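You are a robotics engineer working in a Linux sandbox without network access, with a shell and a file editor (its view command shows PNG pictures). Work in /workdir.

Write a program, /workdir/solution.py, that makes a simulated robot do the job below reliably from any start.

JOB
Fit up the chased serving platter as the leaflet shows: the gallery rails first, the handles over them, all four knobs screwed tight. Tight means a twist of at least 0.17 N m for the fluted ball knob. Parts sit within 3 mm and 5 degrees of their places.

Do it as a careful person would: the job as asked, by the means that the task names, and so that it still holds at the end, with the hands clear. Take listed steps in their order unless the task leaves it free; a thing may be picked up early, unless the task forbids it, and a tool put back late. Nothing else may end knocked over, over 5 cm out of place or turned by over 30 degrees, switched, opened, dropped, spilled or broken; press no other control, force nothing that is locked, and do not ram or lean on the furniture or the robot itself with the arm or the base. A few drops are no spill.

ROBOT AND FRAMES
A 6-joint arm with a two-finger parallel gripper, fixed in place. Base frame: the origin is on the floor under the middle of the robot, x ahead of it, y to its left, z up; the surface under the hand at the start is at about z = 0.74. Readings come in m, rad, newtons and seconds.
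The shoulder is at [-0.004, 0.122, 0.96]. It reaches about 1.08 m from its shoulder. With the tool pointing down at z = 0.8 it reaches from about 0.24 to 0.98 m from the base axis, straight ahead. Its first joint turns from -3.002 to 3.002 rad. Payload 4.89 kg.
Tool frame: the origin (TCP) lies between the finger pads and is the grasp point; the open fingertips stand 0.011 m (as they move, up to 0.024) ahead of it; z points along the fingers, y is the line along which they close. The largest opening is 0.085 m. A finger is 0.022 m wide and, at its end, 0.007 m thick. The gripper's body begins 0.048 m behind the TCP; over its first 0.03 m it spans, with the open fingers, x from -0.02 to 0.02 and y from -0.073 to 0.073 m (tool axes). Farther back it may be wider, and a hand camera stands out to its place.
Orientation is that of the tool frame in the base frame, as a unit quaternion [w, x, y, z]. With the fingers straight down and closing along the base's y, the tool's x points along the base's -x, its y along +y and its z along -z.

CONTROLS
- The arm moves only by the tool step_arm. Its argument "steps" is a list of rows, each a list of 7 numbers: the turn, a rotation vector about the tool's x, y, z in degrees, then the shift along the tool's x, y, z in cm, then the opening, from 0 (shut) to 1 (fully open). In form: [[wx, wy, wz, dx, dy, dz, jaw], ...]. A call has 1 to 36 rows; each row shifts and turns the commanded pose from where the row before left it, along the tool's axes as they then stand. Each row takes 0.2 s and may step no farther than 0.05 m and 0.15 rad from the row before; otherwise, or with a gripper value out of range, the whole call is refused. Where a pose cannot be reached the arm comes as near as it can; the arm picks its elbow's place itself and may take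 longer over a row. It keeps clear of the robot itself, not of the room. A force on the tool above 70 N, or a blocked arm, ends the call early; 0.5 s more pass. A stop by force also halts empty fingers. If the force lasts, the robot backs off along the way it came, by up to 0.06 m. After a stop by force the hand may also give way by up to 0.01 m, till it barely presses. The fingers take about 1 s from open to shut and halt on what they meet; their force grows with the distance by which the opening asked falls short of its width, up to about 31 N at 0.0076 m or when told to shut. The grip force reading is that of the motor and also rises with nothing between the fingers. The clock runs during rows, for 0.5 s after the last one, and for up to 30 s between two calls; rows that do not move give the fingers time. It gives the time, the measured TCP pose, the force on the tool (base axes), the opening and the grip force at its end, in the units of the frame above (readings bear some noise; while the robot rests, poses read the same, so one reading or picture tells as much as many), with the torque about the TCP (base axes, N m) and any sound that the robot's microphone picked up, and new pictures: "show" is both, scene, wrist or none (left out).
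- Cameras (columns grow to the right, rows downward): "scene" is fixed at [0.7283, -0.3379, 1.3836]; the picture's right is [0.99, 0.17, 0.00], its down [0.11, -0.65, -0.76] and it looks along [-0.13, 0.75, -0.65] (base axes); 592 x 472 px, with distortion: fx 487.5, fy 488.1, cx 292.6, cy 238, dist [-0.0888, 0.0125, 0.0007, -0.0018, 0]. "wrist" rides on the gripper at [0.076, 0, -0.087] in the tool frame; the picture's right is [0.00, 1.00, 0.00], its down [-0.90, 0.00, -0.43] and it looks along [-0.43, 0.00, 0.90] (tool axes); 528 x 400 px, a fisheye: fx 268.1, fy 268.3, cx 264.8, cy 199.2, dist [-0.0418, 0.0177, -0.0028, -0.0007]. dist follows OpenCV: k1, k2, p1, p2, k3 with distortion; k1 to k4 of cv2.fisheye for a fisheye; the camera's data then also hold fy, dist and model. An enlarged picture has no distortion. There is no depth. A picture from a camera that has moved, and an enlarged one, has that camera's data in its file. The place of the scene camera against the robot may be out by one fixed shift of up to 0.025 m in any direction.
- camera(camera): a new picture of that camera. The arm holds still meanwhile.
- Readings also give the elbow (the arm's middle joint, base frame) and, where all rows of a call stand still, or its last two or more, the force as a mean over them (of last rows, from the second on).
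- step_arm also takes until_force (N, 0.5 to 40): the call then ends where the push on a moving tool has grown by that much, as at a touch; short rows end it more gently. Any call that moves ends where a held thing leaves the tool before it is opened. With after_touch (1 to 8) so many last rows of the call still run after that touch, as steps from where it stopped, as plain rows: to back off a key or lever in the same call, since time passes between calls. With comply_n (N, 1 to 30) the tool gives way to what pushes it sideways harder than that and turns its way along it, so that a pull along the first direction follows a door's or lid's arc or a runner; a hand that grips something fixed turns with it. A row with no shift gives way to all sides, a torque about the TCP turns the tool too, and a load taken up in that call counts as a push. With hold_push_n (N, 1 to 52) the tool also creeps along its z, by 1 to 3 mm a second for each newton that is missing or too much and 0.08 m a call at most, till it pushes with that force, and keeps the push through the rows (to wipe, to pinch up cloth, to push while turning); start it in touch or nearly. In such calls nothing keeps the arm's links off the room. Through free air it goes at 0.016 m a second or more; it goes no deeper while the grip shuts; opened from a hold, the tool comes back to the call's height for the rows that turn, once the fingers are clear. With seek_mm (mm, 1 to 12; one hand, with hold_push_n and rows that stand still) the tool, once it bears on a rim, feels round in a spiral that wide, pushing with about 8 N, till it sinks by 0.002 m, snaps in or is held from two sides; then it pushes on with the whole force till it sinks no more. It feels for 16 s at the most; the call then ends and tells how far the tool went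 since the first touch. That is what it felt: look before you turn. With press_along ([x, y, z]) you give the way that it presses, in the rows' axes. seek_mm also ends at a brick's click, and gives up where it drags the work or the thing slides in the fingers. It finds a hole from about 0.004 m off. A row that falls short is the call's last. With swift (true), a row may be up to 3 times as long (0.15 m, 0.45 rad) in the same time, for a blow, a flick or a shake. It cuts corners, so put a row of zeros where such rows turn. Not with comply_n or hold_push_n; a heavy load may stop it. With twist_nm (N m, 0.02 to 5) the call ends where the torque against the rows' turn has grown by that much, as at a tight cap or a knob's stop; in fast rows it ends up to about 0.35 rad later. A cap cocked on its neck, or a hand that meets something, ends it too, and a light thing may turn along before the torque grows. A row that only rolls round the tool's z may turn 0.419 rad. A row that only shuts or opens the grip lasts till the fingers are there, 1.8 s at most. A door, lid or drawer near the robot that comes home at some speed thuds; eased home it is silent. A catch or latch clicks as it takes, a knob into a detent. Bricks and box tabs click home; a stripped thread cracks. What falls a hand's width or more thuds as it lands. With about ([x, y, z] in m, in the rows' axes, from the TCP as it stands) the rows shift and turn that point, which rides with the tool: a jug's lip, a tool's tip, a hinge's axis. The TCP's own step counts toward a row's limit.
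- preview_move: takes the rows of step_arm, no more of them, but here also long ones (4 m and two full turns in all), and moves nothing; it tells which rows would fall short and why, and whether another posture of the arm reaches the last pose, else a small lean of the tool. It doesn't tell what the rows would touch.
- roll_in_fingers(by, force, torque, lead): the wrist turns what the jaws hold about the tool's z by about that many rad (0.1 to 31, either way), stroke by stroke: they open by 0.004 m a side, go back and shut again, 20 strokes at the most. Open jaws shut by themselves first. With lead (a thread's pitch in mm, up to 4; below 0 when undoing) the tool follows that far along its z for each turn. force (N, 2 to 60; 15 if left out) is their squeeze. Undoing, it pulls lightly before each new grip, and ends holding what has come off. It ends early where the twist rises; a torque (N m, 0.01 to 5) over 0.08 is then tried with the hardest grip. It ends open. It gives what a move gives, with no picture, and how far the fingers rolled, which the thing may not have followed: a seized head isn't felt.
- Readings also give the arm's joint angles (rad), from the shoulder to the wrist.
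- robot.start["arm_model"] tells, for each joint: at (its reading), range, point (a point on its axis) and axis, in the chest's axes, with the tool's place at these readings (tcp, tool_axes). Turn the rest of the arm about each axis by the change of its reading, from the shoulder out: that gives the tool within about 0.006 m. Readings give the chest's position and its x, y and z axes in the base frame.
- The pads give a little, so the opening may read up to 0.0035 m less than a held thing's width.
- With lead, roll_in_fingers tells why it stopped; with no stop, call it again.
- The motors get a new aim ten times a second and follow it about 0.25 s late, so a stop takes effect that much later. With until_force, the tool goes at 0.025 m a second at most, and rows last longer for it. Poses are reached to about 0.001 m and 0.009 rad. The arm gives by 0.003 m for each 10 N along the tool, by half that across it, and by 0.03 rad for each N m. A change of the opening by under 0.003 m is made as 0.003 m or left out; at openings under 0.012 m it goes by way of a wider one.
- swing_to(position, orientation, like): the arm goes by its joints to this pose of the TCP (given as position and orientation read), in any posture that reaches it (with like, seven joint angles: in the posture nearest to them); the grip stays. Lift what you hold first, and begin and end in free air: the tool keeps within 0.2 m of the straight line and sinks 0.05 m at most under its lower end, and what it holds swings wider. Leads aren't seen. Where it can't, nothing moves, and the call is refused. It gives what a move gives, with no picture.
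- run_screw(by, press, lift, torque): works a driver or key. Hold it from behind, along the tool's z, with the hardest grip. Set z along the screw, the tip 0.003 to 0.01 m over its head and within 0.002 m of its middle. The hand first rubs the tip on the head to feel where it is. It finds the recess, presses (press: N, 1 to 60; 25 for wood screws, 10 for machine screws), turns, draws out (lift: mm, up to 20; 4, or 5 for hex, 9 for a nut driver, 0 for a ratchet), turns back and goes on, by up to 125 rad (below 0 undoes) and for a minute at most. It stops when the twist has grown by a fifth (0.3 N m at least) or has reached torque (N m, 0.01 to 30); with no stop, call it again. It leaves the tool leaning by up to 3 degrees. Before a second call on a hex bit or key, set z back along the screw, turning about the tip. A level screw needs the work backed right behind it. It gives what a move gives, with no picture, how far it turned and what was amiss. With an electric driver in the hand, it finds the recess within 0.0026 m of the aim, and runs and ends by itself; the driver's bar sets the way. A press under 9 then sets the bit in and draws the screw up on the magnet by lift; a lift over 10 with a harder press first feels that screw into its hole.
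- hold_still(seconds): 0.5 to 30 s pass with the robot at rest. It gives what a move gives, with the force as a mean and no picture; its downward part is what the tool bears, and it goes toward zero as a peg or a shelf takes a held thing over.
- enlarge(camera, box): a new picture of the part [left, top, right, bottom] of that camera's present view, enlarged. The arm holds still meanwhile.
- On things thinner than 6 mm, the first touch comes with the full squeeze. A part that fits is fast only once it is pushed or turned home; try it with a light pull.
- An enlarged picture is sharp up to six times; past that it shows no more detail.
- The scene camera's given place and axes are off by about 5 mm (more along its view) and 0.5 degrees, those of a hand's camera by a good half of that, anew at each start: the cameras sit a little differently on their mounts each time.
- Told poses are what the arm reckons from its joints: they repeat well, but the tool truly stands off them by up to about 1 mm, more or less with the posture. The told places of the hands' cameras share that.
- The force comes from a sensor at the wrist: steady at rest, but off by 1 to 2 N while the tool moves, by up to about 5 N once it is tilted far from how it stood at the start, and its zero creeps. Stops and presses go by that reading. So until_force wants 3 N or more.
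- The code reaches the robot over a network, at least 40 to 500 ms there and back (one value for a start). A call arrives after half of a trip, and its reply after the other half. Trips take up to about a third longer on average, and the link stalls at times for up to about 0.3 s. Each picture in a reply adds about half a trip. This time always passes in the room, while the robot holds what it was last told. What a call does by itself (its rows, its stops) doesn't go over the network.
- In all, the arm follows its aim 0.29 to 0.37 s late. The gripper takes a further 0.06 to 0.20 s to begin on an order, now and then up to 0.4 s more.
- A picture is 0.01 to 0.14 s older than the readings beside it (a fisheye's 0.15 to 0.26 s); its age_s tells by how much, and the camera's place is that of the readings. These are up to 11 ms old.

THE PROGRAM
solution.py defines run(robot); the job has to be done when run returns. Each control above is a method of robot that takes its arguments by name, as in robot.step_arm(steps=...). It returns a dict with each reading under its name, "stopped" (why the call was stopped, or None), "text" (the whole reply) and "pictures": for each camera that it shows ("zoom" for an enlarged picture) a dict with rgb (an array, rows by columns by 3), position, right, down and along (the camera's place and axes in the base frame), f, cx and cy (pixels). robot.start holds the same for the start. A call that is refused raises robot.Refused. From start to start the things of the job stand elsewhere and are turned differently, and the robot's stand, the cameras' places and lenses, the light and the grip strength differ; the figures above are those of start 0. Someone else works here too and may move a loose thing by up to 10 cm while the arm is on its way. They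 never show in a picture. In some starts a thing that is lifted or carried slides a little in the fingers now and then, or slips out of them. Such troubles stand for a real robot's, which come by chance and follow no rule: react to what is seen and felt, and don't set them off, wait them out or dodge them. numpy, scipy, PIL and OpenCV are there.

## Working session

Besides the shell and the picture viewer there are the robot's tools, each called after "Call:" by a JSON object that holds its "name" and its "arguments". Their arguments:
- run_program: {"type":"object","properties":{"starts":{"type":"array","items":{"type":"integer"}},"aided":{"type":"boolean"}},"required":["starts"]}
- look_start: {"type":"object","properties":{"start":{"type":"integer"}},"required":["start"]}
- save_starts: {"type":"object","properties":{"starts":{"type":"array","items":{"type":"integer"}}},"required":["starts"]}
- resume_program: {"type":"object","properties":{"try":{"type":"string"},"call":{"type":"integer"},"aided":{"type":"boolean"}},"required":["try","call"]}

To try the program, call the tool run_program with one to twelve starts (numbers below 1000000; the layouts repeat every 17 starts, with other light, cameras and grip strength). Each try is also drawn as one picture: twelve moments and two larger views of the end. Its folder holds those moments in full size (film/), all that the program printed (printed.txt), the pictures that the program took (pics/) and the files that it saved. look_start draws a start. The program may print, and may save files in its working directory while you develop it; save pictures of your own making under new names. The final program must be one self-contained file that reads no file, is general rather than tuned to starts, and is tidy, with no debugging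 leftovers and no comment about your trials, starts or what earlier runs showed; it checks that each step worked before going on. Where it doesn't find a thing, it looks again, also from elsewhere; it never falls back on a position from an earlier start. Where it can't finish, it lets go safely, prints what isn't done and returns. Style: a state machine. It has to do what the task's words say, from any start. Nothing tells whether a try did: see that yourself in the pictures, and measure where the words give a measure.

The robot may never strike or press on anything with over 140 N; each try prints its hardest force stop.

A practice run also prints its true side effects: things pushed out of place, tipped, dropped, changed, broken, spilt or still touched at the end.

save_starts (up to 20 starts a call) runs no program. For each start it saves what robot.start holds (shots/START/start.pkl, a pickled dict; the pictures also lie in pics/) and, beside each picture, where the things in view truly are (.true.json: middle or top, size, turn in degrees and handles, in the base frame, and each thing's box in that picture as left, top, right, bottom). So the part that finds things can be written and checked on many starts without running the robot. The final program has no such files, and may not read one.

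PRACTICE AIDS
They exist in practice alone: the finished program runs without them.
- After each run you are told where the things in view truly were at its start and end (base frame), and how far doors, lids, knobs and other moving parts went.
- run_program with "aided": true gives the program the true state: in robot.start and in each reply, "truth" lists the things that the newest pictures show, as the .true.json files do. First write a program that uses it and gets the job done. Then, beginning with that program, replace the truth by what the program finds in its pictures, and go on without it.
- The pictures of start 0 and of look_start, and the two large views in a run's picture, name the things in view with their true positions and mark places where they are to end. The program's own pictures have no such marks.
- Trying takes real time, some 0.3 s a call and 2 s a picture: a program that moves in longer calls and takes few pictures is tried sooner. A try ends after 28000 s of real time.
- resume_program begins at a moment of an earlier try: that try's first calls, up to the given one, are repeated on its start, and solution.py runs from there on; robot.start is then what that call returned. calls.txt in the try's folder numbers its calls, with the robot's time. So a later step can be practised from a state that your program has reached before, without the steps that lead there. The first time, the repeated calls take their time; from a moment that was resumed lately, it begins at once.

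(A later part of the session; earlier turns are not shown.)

View /workdir/runs/002_start8/pics/000_scene.png

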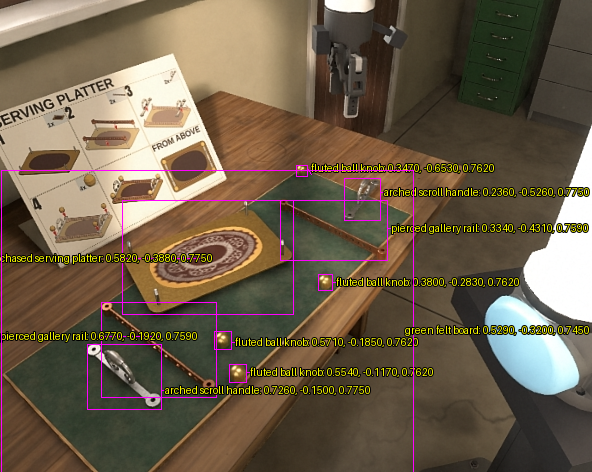

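```bash
cd /workdir; cat > solution.py <<'EOF'
import numpy as np, pickle, cv2
from scipy.spatial.transform import Rotation as Rot

def rot(q): return Rot.from_quat([q[1],q[2],q[3],q[0]]).as_matrix()
def down(yaw, pitch=0.0):
    return Rot.from_euler('z',yaw).as_matrix() @ np.diag([-1.,1,-1]) @ Rot.from_euler('y',pitch).as_matrix()

class Arm:
    def __init__(s, robot):
        s.r=robot; s.last=robot.start
        s.p=np.array(robot.start['position']); s.R=rot(robot.start['orientation']); s.jaw=1.0
    def go(s,p,R,jaw=None,**kw):
        if jaw is not None: s.jaw=jaw
        p=np.array(p,float)
        rv=Rot.from_matrix(s.R.T@R).as_rotvec()
        n=int(max(1,np.ceil(np.linalg.norm(p-s.p)/0.04),np.ceil(np.linalg.norm(rv)/0.13)))
        rows=[]; Rc=s.R
        for i in range(n):
            rows.append([*np.degrees(rv/n),*(Rc.T@(p-s.p)/n*100),s.jaw])
            Rc=Rc@Rot.from_rotvec(rv/n).as_matrix()
        for k in range(0,n,36):
            s.last=s.r.step_arm(steps=[[float(v) for v in r] for r in rows[k:k+36]],**kw)
        s.p=p; s.R=R
        print(np.round(p,4), s.last['position'], s.last['stopped'], np.degrees(Rot.from_matrix(R.T@rot(s.last['orientation'])).as_rotvec()).round(2))
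        return s.last

def run(robot):
    T=robot.start['truth']
    print(T)
    a=Arm(robot)
    z=robot.enlarge(camera='scene',box=[0,50,240,270])
    print(z['text']); print({k:v for k,v in z['pictures']['zoom'].items() if k!='rgb'})
    robot.enlarge(camera='scene',box=[0,90,120,190])
    robot.enlarge(camera='scene',box=[110,70,230,170])
    robot.enlarge(camera='scene',box=[20,170,140,270])
    robot.enlarge(camera='scene',box=[110,130,230,230])
    for name in ['platter','rail','handle','knob']:
        t=[t for t in T if name in t['name']][0]
        c=np.array(t['centre'])
        yaw=np.radians(-45)
        R=down(yaw)
        a.go([a.p[0],a.p[1],0.95],a.R)
        a.go([c[0],c[1],0.95],R)
        r=a.go([c[0],c[1],0.84],R,show='wrist')
        print(r['text'])
        z=robot.enlarge(camera='wrist',box=[264-100,80,264+100,280])
        print({k:v for k,v in z['pictures']['zoom'].items() if k!='rgb'}, z['pictures']['zoom']['rgb'].shape)
    a.go([a.p[0],a.p[1],0.95],a.R)
EOF
```

```text
(no output)
```

Call:
{"name": "run_program", "arguments": {"starts": [8], "aided": true}}

```text
start 8: the program ran to its end; ended at 20 s after 22 calls; force stops 0; side effects: none; picture: runs/003_start8/film.png
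truly, at the start (base frame, m): chased serving platter middle [0.582, -0.388, 0.775], turned 21.0 degrees; pierced gallery rail middle [0.677, -0.192, 0.759], turned -49.0 degrees; arched scroll handle middle [0.726, -0.15, 0.775], turned -139.0 degrees; pierced gallery rail middle [0.334, -0.431, 0.759], turned 130.0 degrees; arched scroll handle middle [0.236, -0.526, 0.775], turned 140.0 degrees; fluted ball knob middle [0.554, -0.117, 0.762], turned 92.0 degrees; fluted ball knob middle [0.571, -0.185, 0.762], turned -41.0 degrees; fluted ball knob middle [0.38, -0.283, 0.762], turned -46.0 degrees; fluted ball knob middle [0.347, -0.653, 0.762], turned 108.0 degrees; green felt board middle [0.529, -0.32, 0.745], turned -139.0 degrees
truly, at the end (base frame, m): chased serving platter middle [0.582, -0.388, 0.775], turned 21.0 degrees; pierced gallery rail middle [0.677, -0.192, 0.759], turned -49.0 degrees; arched scroll handle middle [0.726, -0.15, 0.775], turned -139.0 degrees; pierced gallery rail middle [0.334, -0.431, 0.759], turned 130.0 degrees; arched scroll handle middle [0.236, -0.526, 0.775], turned 140.0 degrees; fluted ball knob middle [0.554, -0.117, 0.762], turned 92.0 degrees; fluted ball knob middle [0.571, -0.185, 0.762], turned -41.0 degrees; fluted ball knob middle [0.38, -0.283, 0.762], turned -46.0 degrees; fluted ball knob middle [0.347, -0.653, 0.762], turned 108.0 degrees; green felt board middle [0.529, -0.32, 0.745], turned -139.0 degrees
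tion: [-0.002, 0.384, 0.924, 0.0]
ft_force: [-0.1, 0.3, 0.1]
moment: [-0.05, -0.02, 0.02]
width: 0.0851
finger_force: 0.0
joint angles: [-0.511, 0.553, 0.0, 1.676, 2.224, 1.571, 0.276]
elbow: [0.2579, -0.1028, 1.322]
joints allow a turn about the tool's z of: [2.793, -3.316]
chest position: [-0.0001, 0.0001, 0.9599]
chest axes: [[1.0, 0.0, 0.0], [0.0, 1.0, 0.0], [0.0, 0.0, 1.0]]
{'position': array([ 0.6236, -0.1379,  0.9273]), 'right': array([ 0.7082,  0.706 , -0.0016]), 'down': array([ 0.6391, -0.6401,  0.4264]), 'along': array([ 0.3   , -0.303 , -0.9046]), 'f': 616.6, 'cx': 266.2, 'cy': 319.4, 'age_s': 0.217} (528, 528, 3)
[ 0.677 -0.192  0.95 ] [0.6768, -0.192, 0.9501] None [-0.02  0.26  0.13]
[ 0.726 -0.15   0.95 ] [0.7261, -0.1496, 0.9498] None [0.19 0.17 0.13]
[ 0.726 -0.15   0.84 ] [0.7256, -0.15, 0.8393] None [0.13 0.32 0.13]
clock: 14.0
position: [0.7256, -0.15, 0.8393]
orientation: [-0.003, 0.384, 0.924, 0.0]
ft_force: [0.3, 0.1, -0.1]
moment: [-0.02, 0.04, 0.02]
width: 0.0851
finger_force: 0.0
joint angles: [-0.419, 0.623, 0.0, 1.553, 2.173, 1.571, 0.367]
elbow: [0.2889, -0.095, 1.305]
joints allow a turn about the tool's z of: [2.618, -3.316]
chest position: [-0.0001, 0.0001, 0.9599]
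chest axes: [[1.0, 0.0, 0.0], [0.0, 1.0, 0.0], [0.0, 0.0, 1.0]]
{'position': array([ 0.6723, -0.0957,  0.9268]), 'right': array([ 0.7085,  0.7057, -0.0015]), 'down': array([ 0.6387, -0.6403,  0.4266]), 'along': array([ 0.3001, -0.3032, -0.9044]), 'f': 616.6, 'cx': 266.2, 'cy': 319.4, 'age_s': 0.199} (528, 528, 3)
[ 0.726 -0.15   0.95 ] [0.7258, -0.1501, 0.9497] None [-0.02  0.26  0.13]
[ 0.554 -0.117  0.95 ] [0.5535, -0.1169, 0.9496] None [-0.11  0.04  0.03]
[ 0.554 -0.117  0.84 ] [0.5533, -0.1169, 0.84] None [0.13 0.32 0.18]
clock: 18.6
position: [0.5533, -0.1169, 0.84]
orientation: [-0.003, 0.384, 0.923, 0.0]
ft_force: [0.4, 0.0, -0.1]
moment: [0.0, 0.04, 0.01]
width: 0.0851
finger_force: 0.1
joint angles: [-0.501, 0.288, 0.0, 2.096, 2.381, 1.571, 0.286]
elbow: [0.169, -0.0518, 1.3668]
joints allow a turn about the tool's z of: [2.618, -3.316]
chest position: [-0.0001, 0.0001, 0.9599]
chest axes: [[1.0, 0.0, 0.0], [0.0, 1.0, 0.0], [0.0, 0.0, 1.0]]
{'position': array([ 0.4999, -0.0626,  0.9274]), 'right': array([ 0.7083,  0.7059, -0.0018]), 'down': array([ 0.6391, -0.6402,  0.4264]), 'along': array([ 0.2999, -0.3032, -0.9046]), 'f': 616.6, 'cx': 266.2, 'cy': 319.4, 'age_s': 0.205} (528, 528, 3)
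[ 0.554 -0.117  0.95 ] [0.553, -0.1168, 0.9503] None [0.04 0.11 0.03]
```

```bash
cd /workdir; ls runs/003_start8 runs/003_start8/pics; head -c 3500 runs/003_start8/printed.txt; cat > mont.py <<'EOF'
import sys, cv2, numpy as np
def mont(files, out, cols=3, scale=1.0, labels=None):
    ims=[cv2.imread(f) if isinstance(f,str) else f for f in files]
    if scale!=1: ims=[cv2.resize(i,None,fx=scale,fy=scale,interpolation=cv2.INTER_AREA if scale<1 else cv2.INTER_CUBIC) for i in ims]
    h=max(i.shape[0] for i in ims); w=max(i.shape[1] for i in ims)
    rows=(len(ims)+cols-1)//cols
    M=np.zeros((rows*h,cols*w,3),np.uint8)
    for k,im in enumerate(ims):
        im=im.copy()
        if im.ndim==2: im=cv2.cvtColor(im,cv2.COLOR_GRAY2BGR)
        lab=labels[k] if labels else (files[k].split('/')[-1][:-4] if isinstance(files[k],str) else str(k))
        cv2.putText(im,lab,(4,14),0,0.45,(0,255,255),1)
        M[(k//cols)*h:(k//cols)*h+im.shape[0],(k%cols)*w:(k%cols)*w+im.shape[1]]=im
    cv2.imwrite(out,M)
if __name__=='__main__':
    mont(sys.argv[4:], sys.argv[1], int(sys.argv[2]), float(sys.argv[3]))
EOF
python3 mont.py tmp/a.png 3 1 $(ls runs/003_start8/pics/*.png | grep -i zoom | head -5); python3 mont.py tmp/b.png 4 0.85 $(ls runs/003_start8/pics/*.png | tail -8)
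```

```text
runs/003_start8:
calls.txt
film
film.png
pics
printed.txt
solution.py

runs/003_start8/pics:
000_scene.json
000_scene.png
000_wrist.json
000_wrist.png
001_zoom.json
001_zoom.png
002_zoom.json
002_zoom.png
003_zoom.json
003_zoom.png
004_zoom.json
004_zoom.png
005_zoom.json
005_zoom.png
008_wrist.json
008_wrist.png
010_zoom.json
010_zoom.png
013_wrist.json
013_wrist.png
014_zoom.json
014_zoom.png
018_wrist.json
018_wrist.png
019_zoom.json
019_zoom.png
023_wrist.json
023_wrist.png
024_zoom.json
024_zoom.png
[{'name': 'chased serving platter', 'centre': [0.582, -0.388, 0.775], 'size': [0.28, 0.18, 0.049], 'yaw': 21.0, 'tilt': 0, 'foot_top_z': [0.75, 0.799]}, {'name': 'pierced gallery rail', 'centre': [0.677, -0.192, 0.759], 'size': [0.262, 0.018, 0.018], 'yaw': -49.0, 'tilt': 0, 'foot_top_z': [0.75, 0.768]}, {'name': 'arched scroll handle', 'centre': [0.726, -0.15, 0.775], 'size': [0.022, 0.166, 0.05], 'yaw': -139.0, 'tilt': 0, 'foot_top_z': [0.75, 0.8]}, {'name': 'pierced gallery rail', 'centre': [0.334, -0.431, 0.759], 'size': [0.262, 0.018, 0.018], 'yaw': 130.0, 'tilt': 0, 'foot_top_z': [0.75, 0.768]}, {'name': 'arched scroll handle', 'centre': [0.236, -0.526, 0.775], 'size': [0.022, 0.166, 0.05], 'yaw': 140.0, 'tilt': 0, 'foot_top_z': [0.75, 0.8]}, {'name': 'fluted ball knob', 'centre': [0.554, -0.117, 0.762], 'size': [0.025, 0.025, 0.024], 'yaw': 92.0, 'tilt': 0, 'foot_top_z': [0.75, 0.773]}, {'name': 'fluted ball knob', 'centre': [0.571, -0.185, 0.762], 'size': [0.025, 0.025, 0.024], 'yaw': -41.0, 'tilt': 0, 'foot_top_z': [0.75, 0.773]}, {'name': 'fluted ball knob', 'centre': [0.38, -0.283, 0.762], 'size': [0.025, 0.025, 0.024], 'yaw': -46.0, 'tilt': 0, 'foot_top_z': [0.75, 0.773]}, {'name': 'fluted ball knob', 'centre': [0.347, -0.653, 0.762], 'size': [0.025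, 0.025, 0.024], 'yaw': 108.0, 'tilt': 0, 'foot_top_z': [0.75, 0.773]}, {'name': 'green felt board', 'centre': [0.529, -0.32, 0.745], 'size': [0.76, 0.3, 0.01], 'yaw': -139.0, 'tilt': 0, 'foot_top_z': [0.74, 0.75]}]
2.09 times; it has an f, cx and cy of its own
{'position': array([0.5701, 0.3421, 1.4098]), 'right': array([-0.9848,  0.1735,  0.    ]), 'down': array([ 0.1108,  0.629 , -0.7695]), 'along': array([-0.1335, -0.7578, -0.6387]), 'f': 1068.7, 'cx': 662.7, 'cy': 407.8, 'age_s': 0.043}
[ 0.3252 -0.4307  0.95  ] [0.3252, -0.4309, 0.95] None [-0.11  0.    0.  ]
[ 0.582 -0.388  0.95 ] [0.5821, -0.3875, 0.95] None [0.09 0.21 0.13]
[ 0.582 -0.388  0.84 ] [0.582, -0.3882, 0.8398] None [-0.02  0.26  0.13]
clock: 5.5
position: [0.582, -0.3882, 0.8398]
orientation: [-0.002, 0.384, 0.924, 0.001]
ft_force: [-0.3, 0.0, 0.6]
moment: [0.0, -0.05, 0.01]
width: 0.0851
finger_force: 0.0
joint angles: [-0.846, 0.56, 0.0, 1.663, 2.218, 1.571, -0.059]
elbow: [0.215, -0.164, 1.3202]
joints allow a turn about the tool's z of: [2.967, -2.967]
chest position: [-0.0001, 0.0001, 0.9599]
chest axes: [[1.0, 0.0, 0.0], [0.0, 1.0, 0.0], [0.0, 0.0, 1.0]]
{'position': array([ 0.5285, -0.3336,  0.9273]), 'right': array([ 0.7083,  0.7059, -0.0012]), 'down': array([ 0.6388, -0.6402,  0.4267]), 'along': array([ 0.3004, -0.303 , -0.9045]), 'f': 616.6, 'cx': 266.2, 'cy': 319.4, 'age_s': 0.218} (528, 528, 3)
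[ 0.582 -0.388  0.95 ] [0.5817, -0.3879, 0.9509] None [0.04 0.11 0.13]
[ 0.677 -0.192  0.95 ] [0.677, -0.1914, 0.95] None [0.19 0.17 0.13]
[ 0.677 -0.192  0.84 ] [0.6771, -0.1922, 0.8395] None [0.09 0.21 0.13]
clock: 10.2
position: [0.6771, -0.1922, 0.8395]
orientation: [-0.002, 0.384, 0.924, 0.0]
ft_force: [-0.1, 0.3, 0.1]
moment: [-0.05, -0.02, 0.02]
width: 0.0851
finger_force: 0.0
joint angles: [-0.511, 0.553, 0.0, 1.676, 2.224, 1.571, 0.276]
elbow: [0.2579, -0.1028, 1.322]
joints allow a turn about the tool's z of: [2.793, -3.316]
chest position: [-0.0001, 0.0001, 0.9599]
chest axes: [[1.0, 0.0, 0.0], [0.0, 1.0, 0.0], [0.0, 0.0, 1.0]]
{'position': array([ 0.6236, -0.1379,  0.9273]), 'right': array([ 0.7082,  0.706 , -0.0016]), 'down': array([ 0.6391, -0.6401,  0.4264]), 'along': array([ 0.3   , -0.303 , -
```

View /workdir/tmp/a.png

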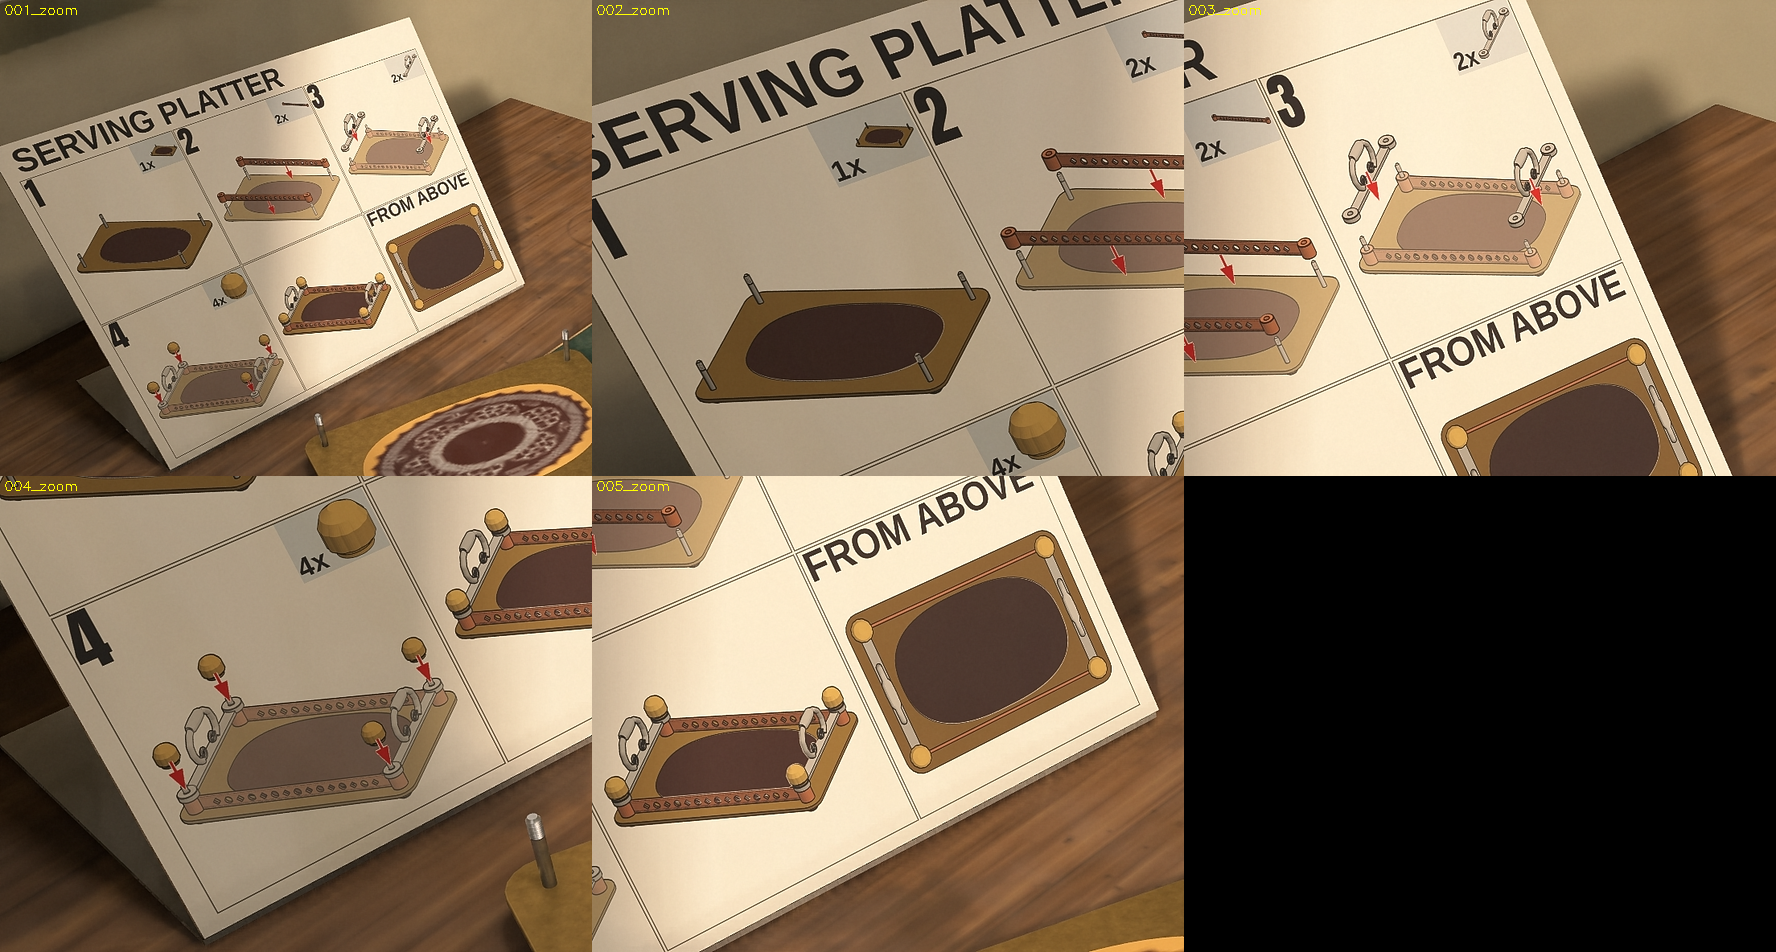

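View /workdir/tmp/b.png

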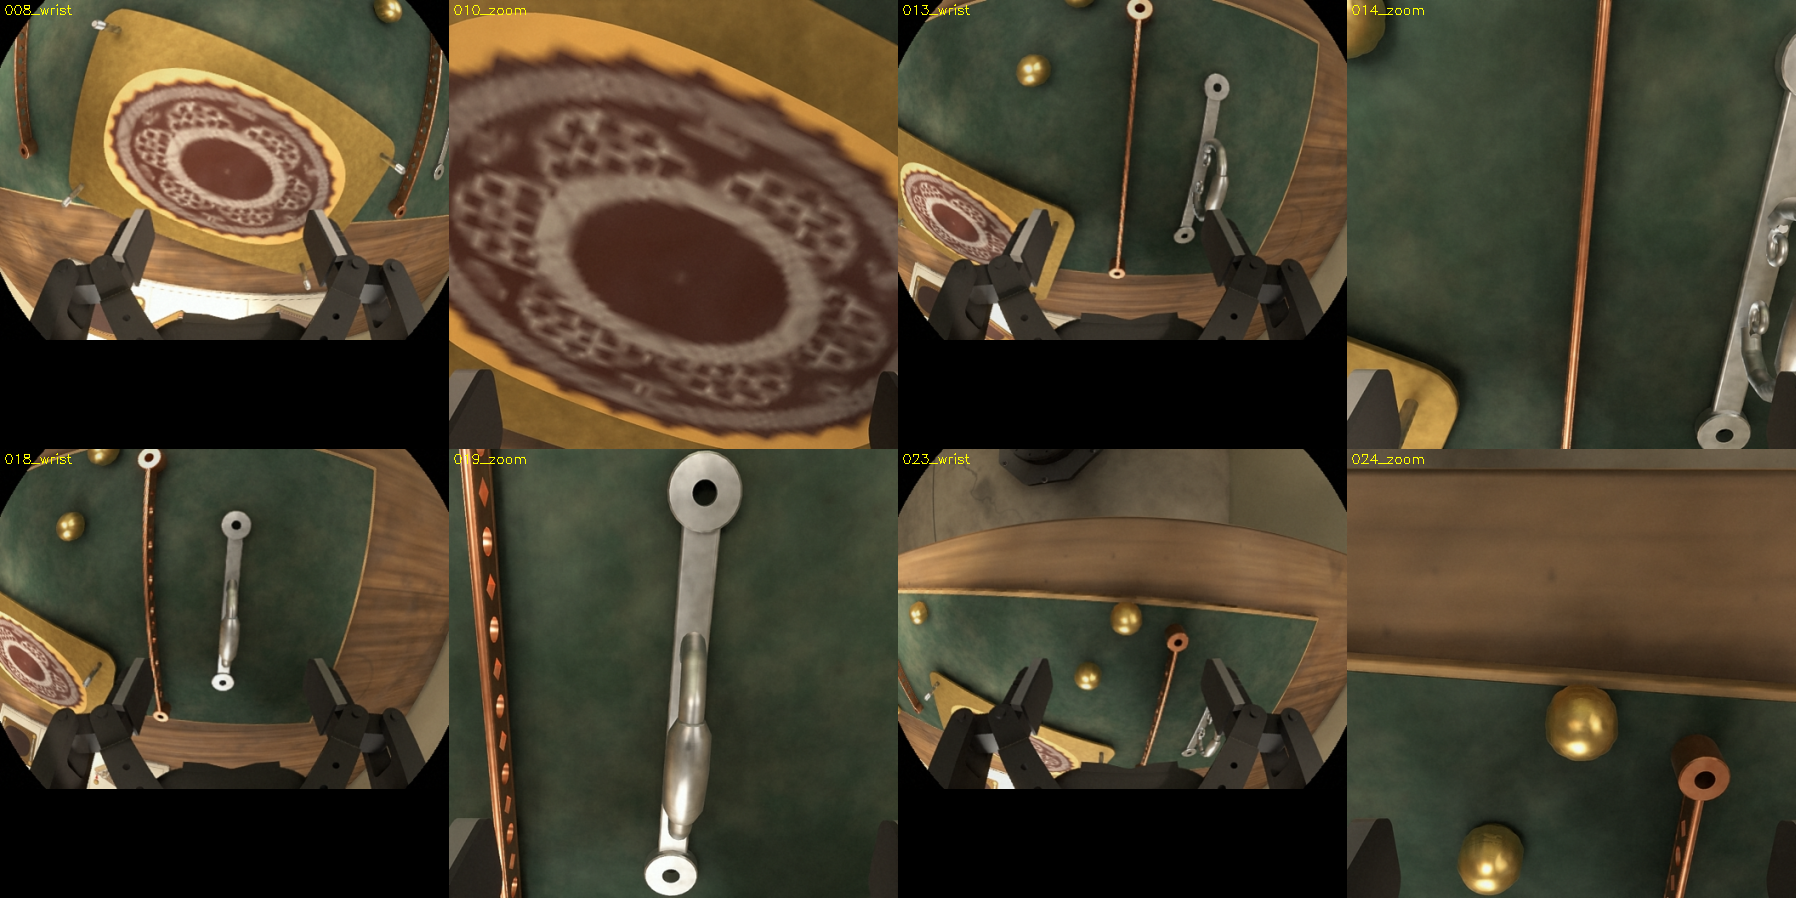

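```bash
cd /workdir; cat runs/003_start8/calls.txt | head -12; python3 - <<'EOF'
import pickle, numpy as np
from scipy.spatial.transform import Rotation as Rot
np.set_printoptions(precision=4,suppress=True,linewidth=200)
for i in range(17):
    d=pickle.load(open(f'shots/{i}/start.pkl','rb'))
    q=d['orientation']; R=Rot.from_quat([q[1],q[2],q[3],q[0]]).as_matrix(); w=d['pictures']['wrist']
    print(i,R.T@(w['position']-d['position']),R.T@w['along'],R.T@w['right'],w['f'],w['fy'],w['cx'],w['cy'],w['dist'],d['pictures']['scene']['f'])
EOF
cat > solution.py <<'EOF'
import numpy as np, pickle, cv2
from scipy.spatial.transform import Rotation as Rot
np.set_printoptions(precision=4,suppress=True,linewidth=200)
def rot(q): return Rot.from_quat([q[1],q[2],q[3],q[0]]).as_matrix()
def down(yaw, pitch=0.0):
    return Rot.from_euler('z',yaw).as_matrix() @ np.diag([-1.,1,-1]) @ Rot.from_euler('y',pitch).as_matrix()
def proj(p,X):
    d=np.array(X)-p['position']; x,y,z=d@p['right'],d@p['down'],d@p['along']
    r=np.hypot(x,y); th=np.arctan2(r,z); k=p['dist']; td=th*(1+k[0]*th**2+k[1]*th**4+k[2]*th**6+k[3]*th**8)
    return np.array([p['f']*td*x/r+p['cx'],p['fy']*td*y/r+p['cy']])
class Arm:
    def __init__(s, robot):
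        s.r=robot; s.last=robot.start
        s.p=np.array(robot.start['position']); s.R=rot(robot.start['orientation']); s.jaw=1.0
    def go(s,p,R,jaw=None,**kw):
        if jaw is not None: s.jaw=jaw
        p=np.array(p,float)
        rv=Rot.from_matrix(s.R.T@R).as_rotvec()
        n=int(max(1,np.ceil(np.linalg.norm(p-s.p)/0.04),np.ceil(np.linalg.norm(rv)/0.13)))
        rows=[]; Rc=s.R
        for i in range(n):
            rows.append([*np.degrees(rv/n),*(Rc.T@(p-s.p)/n*100),s.jaw])
            Rc=Rc@Rot.from_rotvec(rv/n).as_matrix()
        for k in range(0,n,36):
            s.last=s.r.step_arm(steps=[[float(v) for v in r] for r in rows[k:k+36]],**kw)
        s.p=p; s.R=R
        print(np.round(p,4), ((s.last['position']-p)*1000).round(1), s.last['stopped'], np.degrees(Rot.from_matrix(R.T@rot(s.last['orientation'])).as_rotvec()).round(2), s.last['joint angles'])
        return s.last
    def zoom(s,X,half=44):
        w=s.r.camera(camera='wrist')['pictures']['wrist']
        u,v=proj(w,X)
        u=np.clip(u,half,528-half); v=np.clip(v,half,400-half)
        z=s.r.enlarge(camera='wrist',box=[int(u-half),int(v-half),int(u+half),int(v+half)])
        print('zoom',u,v,z['text'][:100],z['pictures']['zoom']['f'],z['pictures']['zoom']['cx'],z['pictures']['zoom']['cy'])

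def run(robot):
    T=robot.start['truth']
    a=Arm(robot)
    a.go([a.p[0],a.p[1],0.95],a.R)
    def get(n,k=0): return [t for t in T if n in t['name']][k]
    def view(X,yaw,pitch,d,half=44):
        # camera axis through X at distance d
        R=down(yaw,pitch); al=R@np.array([-0.428,0,0.9038]); al2=R@np.array([-0.25,0,0.968])
        p=np.array(X)-al2*d-R@np.array([0.076,0,-0.087])
        p[2]=max(p[2],0.815)
        a.go([a.p[0],a.p[1],0.9],a.R)
        a.go([p[0],p[1],0.9],R)
        a.go(p,R); a.zoom(X,half)
    # rail upside down from the side, the other rail from the side
    for k in (0,1):
        t=get('rail',k); y=np.radians(t['yaw']); c=np.array(t['centre']); u=np.array([np.cos(y),np.sin(y),0])
        yaw=y+np.pi/2 if k==0 else y-np.pi/2
        if k==0: 
            view(c+u*0.11,yaw,np.radians(-35),0.2,40); view(c-u*0.11,yaw,np.radians(-35),0.2,40)
        else:
            view(c+u*0.11,yaw+np.pi/2+0.6,np.radians(-35),0.2,40)
    t=get('handle',1); y=np.radians(t['yaw']); c=np.array(t['centre'])
    view(c,y+np.pi*0.25,0,0.2,60)
    t=get('handle',0); y=np.radians(t['yaw']); c=np.array(t['centre'])
    view(c,y+np.pi,np.radians(-30),0.25,90)
    a.go([a.p[0],a.p[1],0.95],a.R)
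    p=np.array([0.55,0.3,0.9]); R=down(0.6)
    a.go(p,R)
    for i in range(6): p=p+[0.0003,0,0]; a.go(p,R)
    for i in range(6): p=p-[0.0003,0,0]; a.go(p,R)
    for i in range(6): a.go(p,down(0.6+0.002*i))
    for i in range(6): a.go(p,down(0.6+0.002*(5-i)))
    for i in range(4): p=p-[0,0,0.005]; a.go(p,R)
EOF
```

```text
1 0.1 s enlarge
2 0.2 s enlarge
3 0.3 s enlarge
4 0.4 s enlarge
5 0.6 s enlarge
6 1.9 s step_arm
7 4.2 s step_arm
8 5.5 s step_arm
9 5.7 s enlarge
10 7.0 s step_arm
11 8.9 s step_arm
12 10.2 s step_arm
0 [ 0.0765 -0.0003 -0.0868] [-0.4298 -0.0013  0.9029] [0.0014 1.     0.002 ] 268.1 268.3 264.8 199.2 [-0.0418  0.0177 -0.0028 -0.0007] 487.5
1 [ 0.0766 -0.0007 -0.0871] [-0.43    0.0011  0.9028] [-0.0011  1.     -0.0017] 268.1 268.3 264.8 199.2 [-0.0418  0.0177 -0.0028 -0.0007] 589.4
2 [ 0.0757 -0.0003 -0.0874] [-0.4291 -0.0002  0.9033] [0.0001 1.     0.0003] 268.1 268.3 264.8 199.2 [-0.0418  0.0177 -0.0028 -0.0007] 589.4
3 [ 0.077  0.    -0.087] [-0.4306  0.0006  0.9025] [ 0.      1.     -0.0007] 268.1 268.3 264.8 199.2 [-0.0418  0.0177 -0.0028 -0.0007] 553.2
4 [ 0.0754 -0.0001 -0.0872] [-0.4293  0.      0.9031] [0.0005 1.     0.0002] 268.1 268.3 264.8 199.2 [-0.0418  0.0177 -0.0028 -0.0007] 508.3
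5 [ 0.0758  0.0002 -0.0873] [-0.4312  0.0017  0.9023] [ 0.0003  1.     -0.0017] 268.1 268.3 264.8 199.2 [-0.0418  0.0177 -0.0028 -0.0007] 513.6
6 [ 0.077   0.0002 -0.0873] [-0.4312 -0.0005  0.9022] [-0.0001  1.      0.0005] 268.1 268.3 264.8 199.2 [-0.0418  0.0177 -0.0028 -0.0007] 458.7
7 [ 0.0772  0.0003 -0.0872] [-0.4308 -0.0015  0.9025] [-0.0012  1.      0.0011] 268.1 268.3 264.8 199.2 [-0.0418  0.0177 -0.0028 -0.0007] 430.3
8 [ 0.0763  0.0005 -0.0868] [-0.4294 -0.0001  0.9031] [-0.0008  1.     -0.0003] 268.1 268.3 264.8 199.2 [-0.0418  0.0177 -0.0028 -0.0007] 512.5
9 [ 0.0767  0.0002 -0.087 ] [-0.4302  0.0001  0.9027] [0.0005 1.     0.0002] 268.1 268.3 264.8 199.2 [-0.0418  0.0177 -0.0028 -0.0007] 507.1
10 [ 0.0757 -0.0005 -0.0873] [-0.4296 -0.0006  0.903 ] [-0.001   1.      0.0001] 268.1 268.3 264.8 199.2 [-0.0418  0.0177 -0.0028 -0.0007] 456.5
11 [ 0.0767 -0.0002 -0.0869] [-0.4304 -0.0002  0.9026] [-0.0006  1.      0.    ] 268.1 268.3 264.8 199.2 [-0.0418  0.0177 -0.0028 -0.0007] 493.5
12 [ 0.0768 -0.0003 -0.087 ] [-0.4313 -0.0004  0.9021] [0.0005 1.     0.0007] 268.1 268.3 264.8 199.2 [-0.0418  0.0177 -0.0028 -0.0007] 481.9
13 [ 0.0768 -0.0003 -0.087 ] [-0.4304 -0.0003  0.9027] [0.     1.     0.0003] 268.1 268.3 264.8 199.2 [-0.0418  0.0177 -0.0028 -0.0007] 464.1
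14 [ 0.0769 -0.0003 -0.0872] [-0.4306  0.0014  0.9025] [ 0.0011  1.     -0.001 ] 268.1 268.3 264.8 199.2 [-0.0418  0.0177 -0.0028 -0.0007] 589.4
15 [ 0.0755 -0.     -0.0868] [-0.4283 -0.0012  0.9036] [0.0022 1.     0.0022] 268.1 268.3 264.8 199.2 [-0.0418  0.0177 -0.0028 -0.0007] 512.4
16 [ 0.0771 -0.0006 -0.0869] [-0.43    0.0005  0.9028] [ 0.0005  1.     -0.0004] 268.1 268.3 264.8 199.2 [-0.0418  0.0177 -0.0028 -0.0007] 451.7
```

Call:
{"name": "run_program", "arguments": {"starts": [10], "aided": true}}

```text
start 10: the program ran to its end; ended at 61 s after 56 calls; force stops 0; side effects: none; picture: runs/004_start10/film.png
truly, at the start (base frame, m): chased serving platter middle [0.646, 0.389, 0.77], turned 50.0 degrees; pierced gallery rail middle [0.384, 0.286, 0.749], turned -39.0 degrees; arched scroll handle middle [0.356, 0.564, 0.775], turned -43.0 degrees; pierced gallery rail middle [0.703, 0.265, 0.759], turned 47.0 degrees; arched scroll handle middle [0.735, 0.208, 0.775], turned -43.0 degrees; fluted ball knob middle [0.232, 0.602, 0.762], turned -34.0 degrees; fluted ball knob middle [0.514, 0.51, 0.762], turned -85.0 degrees; fluted ball knob middle [0.729, 0.047, 0.762], turned 88.0 degrees; fluted ball knob middle [0.669, 0.102, 0.762], turned 100.0 degrees; green felt board middle [0.545, 0.386, 0.745], turned -43.0 degrees
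truly, at the end (base frame, m): chased serving platter middle [0.646, 0.389, 0.77], turned 50.0 degrees; pierced gallery rail middle [0.384, 0.286, 0.749], turned -39.0 degrees; arched scroll handle middle [0.356, 0.564, 0.775], turned -43.0 degrees; pierced gallery rail middle [0.703, 0.265, 0.759], turned 47.0 degrees; arched scroll handle middle [0.735, 0.208, 0.775], turned -43.0 degrees; fluted ball knob middle [0.232, 0.602, 0.762], turned -34.0 degrees; fluted ball knob middle [0.514, 0.51, 0.762], turned -85.0 degrees; fluted ball knob middle [0.729, 0.047, 0.762], turned 88.0 degrees; fluted ball knob middle [0.669, 0.102, 0.762], turned 100.0 degrees; green felt board middle [0.545, 0.386, 0.745], turned -43.0 degrees; leaflet middle [0.861, 0.591, 0.873], turned -51.0 degrees
.9   ] [-0.6 -1.  45. ] None [-0.11 -0.03 -0.17] [0.311, 0.267, 0.0, 1.791, 2.059, 1.569, -0.293]
[0.5515 0.3    0.9   ] [-0.3 -0.9 44.9] None [-0.11 -0.03 -0.17] [0.311, 0.267, 0.0, 1.791, 2.059, 1.569, -0.293]
[0.5512 0.3    0.9   ] [ 0.  -1.  44.9] None [-0.11 -0.03 -0.17] [0.311, 0.267, 0.0, 1.791, 2.059, 1.569, -0.293]
[0.5509 0.3    0.9   ] [-0.5 -0.6 44.9] None [-0.11 -0.03 -0.17] [0.312, 0.265, 0.0, 1.792, 2.059, 1.569, -0.291]
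[0.5506 0.3    0.9   ] [-0.2 -0.6 44.8] None [-0.11 -0.03 -0.17] [0.312, 0.265, 0.0, 1.792, 2.059, 1.569, -0.291]
[0.5503 0.3    0.9   ] [ 0.1 -0.6 44.9] None [-0.11 -0.03 -0.17] [0.312, 0.265, 0.0, 1.792, 2.059, 1.569, -0.291]
[0.55 0.3  0.9 ] [ 0.4 -0.6 44.9] None [-0.11 -0.03 -0.17] [0.312, 0.265, 0.0, 1.792, 2.059, 1.569, -0.291]
[0.55 0.3  0.9 ] [ 0.4 -0.6 44.9] None [-0.11 -0.03 -0.17] [0.312, 0.265, 0.0, 1.792, 2.059, 1.569, -0.291]
[0.55 0.3  0.9 ] [ 0.4 -0.6 44.9] None [-0.11 -0.03 -0.06] [0.312, 0.265, 0.0, 1.792, 2.059, 1.569, -0.291]
[0.55 0.3  0.9 ] [ 0.4 -0.6 44.9] None [-0.11 -0.03  0.06] [0.312, 0.265, 0.0, 1.792, 2.059, 1.569, -0.291]
[0.55 0.3  0.9 ] [ 0.4 -0.6 44.9] None [-0.11 -0.03  0.17] [0.312, 0.265, 0.0, 1.792, 2.059, 1.569, -0.291]
[0.55 0.3  0.9 ] [ 0.4 -0.6 44.9] None [-0.11 -0.03  0.28] [0.312, 0.265, 0.0, 1.792, 2.059, 1.569, -0.291]
[0.55 0.3  0.9 ] [-0.8 -0.4 45. ] None [-0.11 -0.03 -0.22] [0.312, 0.264, 0.0, 1.794, 2.059, 1.569, -0.298]
[0.55 0.3  0.9 ] [-0.8 -0.4 45. ] None [-0.11 -0.03 -0.22] [0.312, 0.264, 0.0, 1.794, 2.059, 1.569, -0.298]
[0.55 0.3  0.9 ] [-0.8 -0.4 45. ] None [-0.11 -0.03 -0.33] [0.312, 0.264, 0.0, 1.794, 2.059, 1.569, -0.298]
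[0.55 0.3  0.9 ] [-0.8 -0.4 45. ] None [-0.08 -0.14  0.17] [0.312, 0.264, 0.0, 1.794, 2.059, 1.569, -0.29]
[0.55 0.3  0.9 ] [-0.8 -0.4 45. ] None [-0.08 -0.14  0.06] [0.312, 0.264, 0.0, 1.794, 2.059, 1.569, -0.29]
[0.55 0.3  0.9 ] [-0.8 -0.4 45. ] None [-0.08 -0.14 -0.06] [0.312, 0.264, 0.0, 1.794, 2.059, 1.569, -0.29]
[0.55 0.3  0.9 ] [-0.8 -0.4 45. ] None [-0.08 -0.14 -0.17] [0.312, 0.264, 0.0, 1.794, 2.059, 1.569, -0.29]
[0.55  0.3   0.895] [-0.9 -0.4 44.5] None [-0.08 -0.14 -0.17] [0.312, 0.271, 0.0, 1.801, 2.073, 1.569, -0.29]
[0.55 0.3  0.89] [-0.6 -0.3 45.3] None [-0.08 -0.14 -0.17] [0.312, 0.276, 0.0, 1.806, 2.084, 1.569, -0.29]
[0.55  0.3   0.885] [-0.6 -0.2 45.2] None [-0.08 -0.14 -0.17] [0.312, 0.281, 0.0, 1.813, 2.096, 1.569, -0.29]
[0.55 0.3  0.88] [-0.4 -0.2 45.4] None [-0.08 -0.14 -0.17] [0.312, 0.288, 0.0, 1.82, 2.11, 1.569, -0.29]
```

```bash
cd /workdir; head -32 runs/004_start10/printed.txt | cut -c1-260; python3 mont.py tmp/a.png 3 1 runs/004_start10/pics/*zoom.png
```

```text
[0.5623 0.159  0.95  ] [-0.5  0.3  0.2] None [0.   0.11 0.  ] [0.051, 0.154, 0.0, 1.916, 2.07, 1.571, 0.049]
[0.5623 0.159  0.9   ] [-0.1  0.3 -0.2] None [0.   0.11 0.  ] [0.051, 0.222, 0.0, 1.984, 2.208, 1.571, 0.049]
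[0.4444 0.1858 0.9   ] [-0.  -0.3  0.2] None [ 0.19 -0.11 -0.15] [-0.195, -0.126, 0.0, 2.628, 2.822, 1.04, -0.998]
[0.4444 0.1858 0.8512] [-0.4 -0.1 -0.1] None [ 0.16  0.02 -0.09] [-0.194, 0.089, 0.0, 2.679, 3.086, 1.04, -1.0]
zoom 265.935467871031 148.4688353088257 6.21 times; it has an f, cx and cy of its own 1664.7 262.6 597.0
[0.4444 0.1858 0.9   ] [-0.6 -0.  -0.3] None [ 0.16  0.02 -0.09] [-0.194, -0.126, 0.0, 2.628, 2.82, 1.04, -0.998]
[0.2734 0.3243 0.9   ] [-0.4  0.4  0.3] None [ 0.26  0.07 -0.12] [0.485, -0.185, 0.0, 2.773, 3.163, 1.347, -0.337]
[0.2734 0.3243 0.8512] [-0.3  0.4 45.8] None [ 0.06 -0.02 -0.05] [0.482, -0.169, 0.0, 2.779, 3.182, 1.342, -0.342]
zoom 265.94205525308035 107.7773392139576 5.62 times; it has an f, cx and cy of its own 1505.4 262.7 825.0
[0.2734 0.3243 0.9   ] [-0.8  0.  46.4] None [ 0.05 -0.06 -0.1 ] [0.482, -0.4, 0.0, 2.7, 2.873, 1.342, -0.342]
[0.772  0.3061 0.9   ] [-0.1 -0.5 44.6] None [-0.12 -0.25 -0.07] [0.049, 0.627, 0.0, 1.407, 2.169, 0.97, -1.33]
[0.772  0.3061 0.8612] [ 0.2 -0.4 45. ] None [-0.02 -0.15 -0.03] [0.049, 0.67, 0.0, 1.443, 2.253, 0.972, -1.328]
zoom 266.0062577119857 109.0587951318789 5.64 times; it has an f, cx and cy of its own 1511.9 256.2 814.1
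[0.772  0.3061 0.9   ] [-0.4 -0.2 45.1] None [-0.09 -0.07 -0.01] [0.051, 0.625, 0.0, 1.408, 2.171, 0.974, -1.326]
[0.761  0.2089 0.9   ] [-0.3 -0.8 45.3] None [0.23 0.   0.17] [0.105, 0.616, 0.0, 1.265, 1.88, 1.574, 0.073]
[0.761  0.2089 0.8816] [ 0.1 -0.2 45. ] None [0.23 0.   0.05] [0.106, 0.632, 0.0, 1.288, 1.92, 1.574, 0.072]
zoom 266.304996052644 135.43282765904513 3.94 times; it has an f, cx and cy of its own 1056.9 258.3 544.2
[0.761  0.2089 0.9   ] [ 0.  -0.2 45.4] None [0.23 0.   0.05] [0.106, 0.616, 0.0, 1.264, 1.881, 1.574, 0.072]
[0.4041 0.5191 0.9   ] [-0.9 -0.7 44.4] None [-0.23  0.05 -0.06] [0.571, 0.375, 0.0, 1.691, 1.922, 1.065, -1.859]
[0.4041 0.5191 0.916 ] [-1.3 -0.7 44.9] None [ 0.12  0.03 -0.16] [0.571, 0.356, 0.0, 1.674, 1.888, 1.065, -1.861]
zoom 264.1451156780463 118.307386188201 2.34 times; it has an f, cx and cy of its own 628.4 266.5 504.4
[0.4041 0.5191 0.95  ] [-0.9 -0.5 45.1] None [ 0.12  0.03 -0.16] [0.571, 0.323, 0.0, 1.625, 1.808, 1.065, -1.861]
[0.55 0.3  0.9 ] [-0.3 -0.6 44.9] None [-0.08 -0.14 -0.06] [0.312, 0.264, 0.0, 1.794, 2.059, 1.567, -0.29]
[0.5503 0.3    0.9   ] [-0.2 -0.7 44.9] None [-0.11 -0.03 -0.17] [0.312, 0.265, 0.0, 1.792, 2.059, 1.569, -0.291]
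[0.5506 0.3    0.9   ] [-0.5 -0.7 44.9] None [-0.11 -0.03 -0.17] [0.312, 0.265, 0.0, 1.792, 2.059, 1.569, -0.291]
[0.5509 0.3    0.9   ] [-0.8 -0.7 44.9] None [-0.11 -0.03 -0.17] [0.312, 0.265, 0.0, 1.792, 2.059, 1.569, -0.291]
[0.5512 0.3    0.9   ] [-1.1 -0.7 44.9] None [-0.11 -0.03 -0.17] [0.312, 0.265, 0.0, 1.792, 2.059, 1.569, -0.291]
[0.5515 0.3    0.9   ] [-0.3 -1.  44.9] None [-0.11 -0.03 -0.17] [0.311, 0.267, 0.0, 1.791, 2.059, 1.569, -0.293]
[0.5518 0.3    0.9   ] [-0.6 -1.  45. ] None [-0.11 -0.03 -0.17] [0.311, 0.267, 0.0, 1.791, 2.059, 1.569, -0.293]
[0.5515 0.3    0.9   ] [-0.3 -0.9 44.9] None [-0.11 -0.03 -0.17] [0.311, 0.267, 0.0, 1.791, 2.059, 1.569, -0.293]
[0.5512 0.3    0.9   ] [ 0.  -1.  44.9] None [-0.11 -0.03 -0.17] [0.311, 0.267, 0.0, 1.791, 2.059, 1.569, -0.293]
[0.5509 0.3    0.9   ] [-0.5 -0.6 44.9] None [-0.11 -0.03 -0.17] [0.312, 0.265, 0.0, 1.792, 2.059, 1.569, -0.291]
```

View /workdir/tmp/a.png

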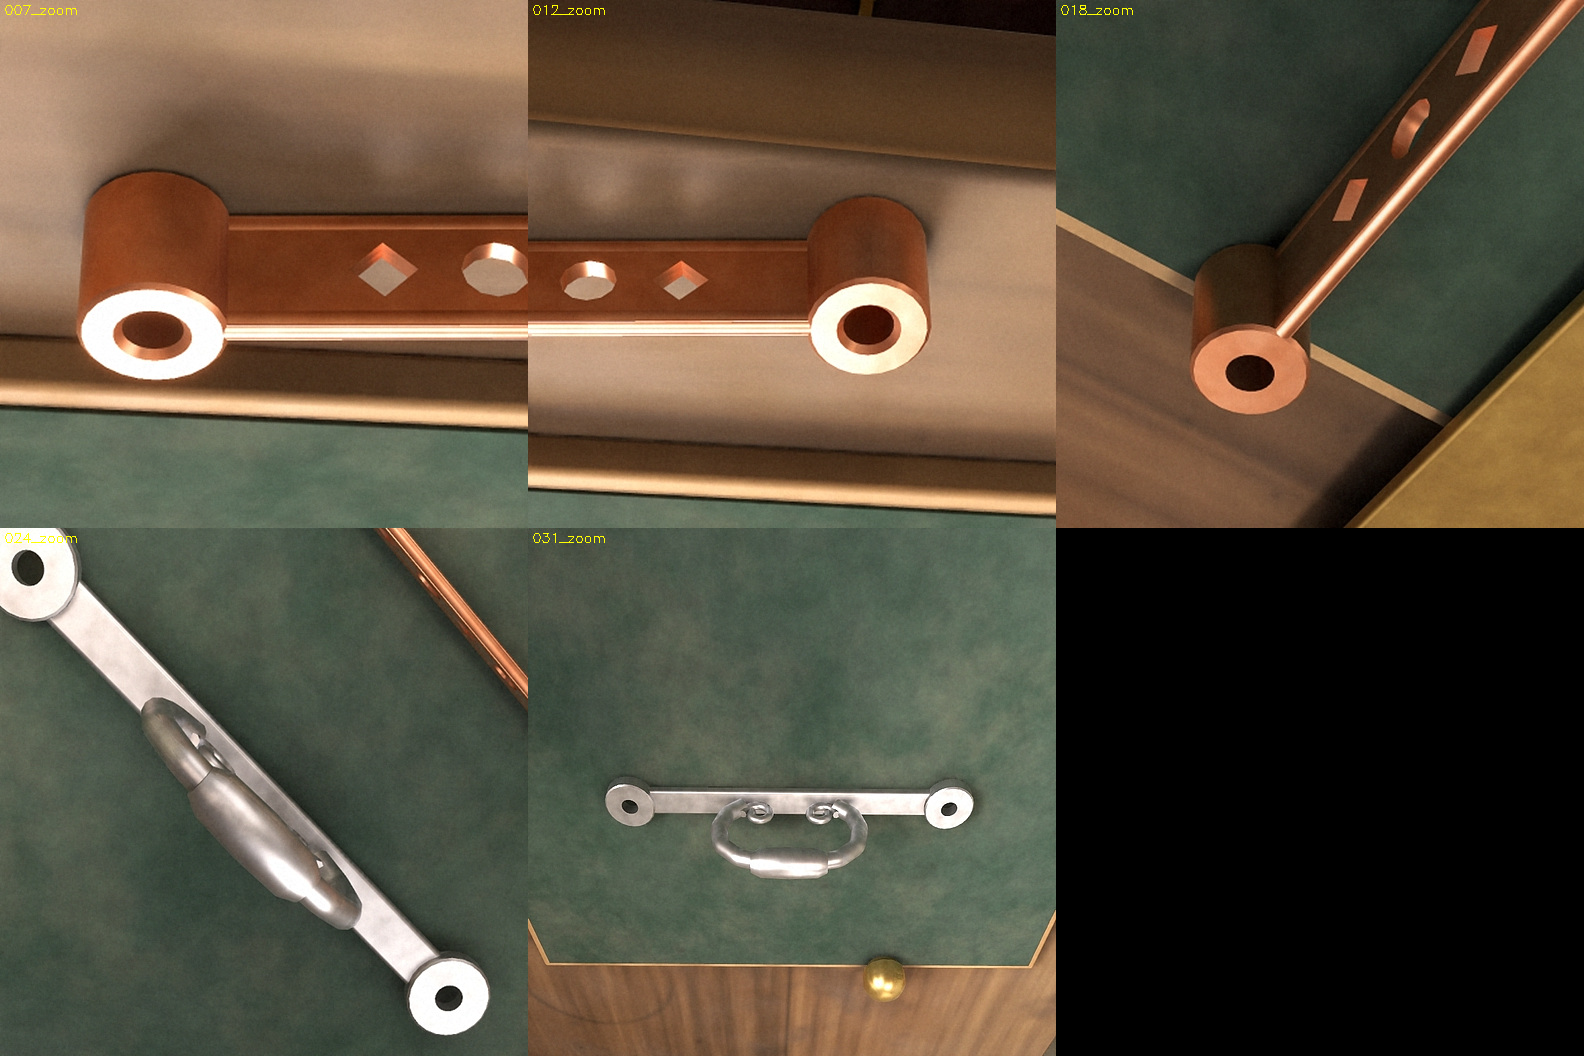

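```bash
cd /workdir; python3 - <<'EOF'
s=open('solution.py').read()
head=s[:s.index('def run(robot)')]
open('head0.py','w').write(head)
open('solution.py','w').write(head+'''
def run(robot):
    T=robot.start['truth']
    a=Arm(robot)
    a.go([a.p[0],a.p[1],0.95],a.R)
    def get(n,k=0): return [t for t in T if n in t['name']][k]
    def view(X,yaw,pitch,d,half=44):
        R=down(yaw,pitch); al2=R@np.array([-0.25,0,0.968])
        p=np.array(X)-al2*d-R@np.array([0.076,0,-0.087])
        p[2]=max(p[2],0.815)
        a.go([a.p[0],a.p[1],0.9],a.R)
        a.go([p[0],p[1],0.9],R)
        a.go(p,R); a.zoom(X,half)
    c=get('knob',0)['centre']
    view(c,np.radians(93),0,0.13); view(c,np.radians(93),np.radians(-45),0.15); view(c,np.radians(10),np.radians(-45),0.15);view(c,np.radians(170),np.radians(-45),0.15)
    c=get('knob',2)['centre']
    view(c,np.radians(0),0,0.13); view(c,np.radians(0),np.radians(-50),0.15)
    t=get('platter'); y=np.radians(t['yaw']); u=np.array([np.cos(y),np.sin(y),0]); v=np.array([-u[1],u[0],0])
    X=np.array(t['centre'])-0.122*u-0.072*v; X[2]=0.79
    view(X,np.radians(36),np.radians(-50),0.15)
    view(X,np.radians(36),0,0.11)
    p=a.p.copy(); R=a.R; log=[]
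    def shot(p,R):
        r=a.go(p,R)
        z=robot.enlarge(camera='wrist',box=[220,100,308,188])['pictures']['zoom']
        log.append((p.copy(),R,r['position'],r['orientation'],z))
    shot(p,R)
    for i in range(5): p=p+[0.0003,0,0]; shot(p,R)
    for i in range(5): p=p-[0.0003,0,0]; shot(p,R)
    for i in range(5): p=p+[0,0.0003,0]; shot(p,R)
    for i in range(5): p=p-[0,0.0003,0]; shot(p,R)
    y=np.radians(36)
    for i in range(5): shot(p,down(y+0.002*(i+1)))
    for i in range(5): shot(p,down(y+0.002*(4-i)))
    for i in range(2):
        a.go(p+[0,0,0.03],R); shot(p,R)
    for i in range(2):
        a.go(p+[0.02,0.02*(2*i-1),0.0],down(y+0.2*(2*i-1))); shot(p,R)
    pickle.dump(log,open('steps.pkl','wb'))
''')
EOF
```

```text
(no output)
```

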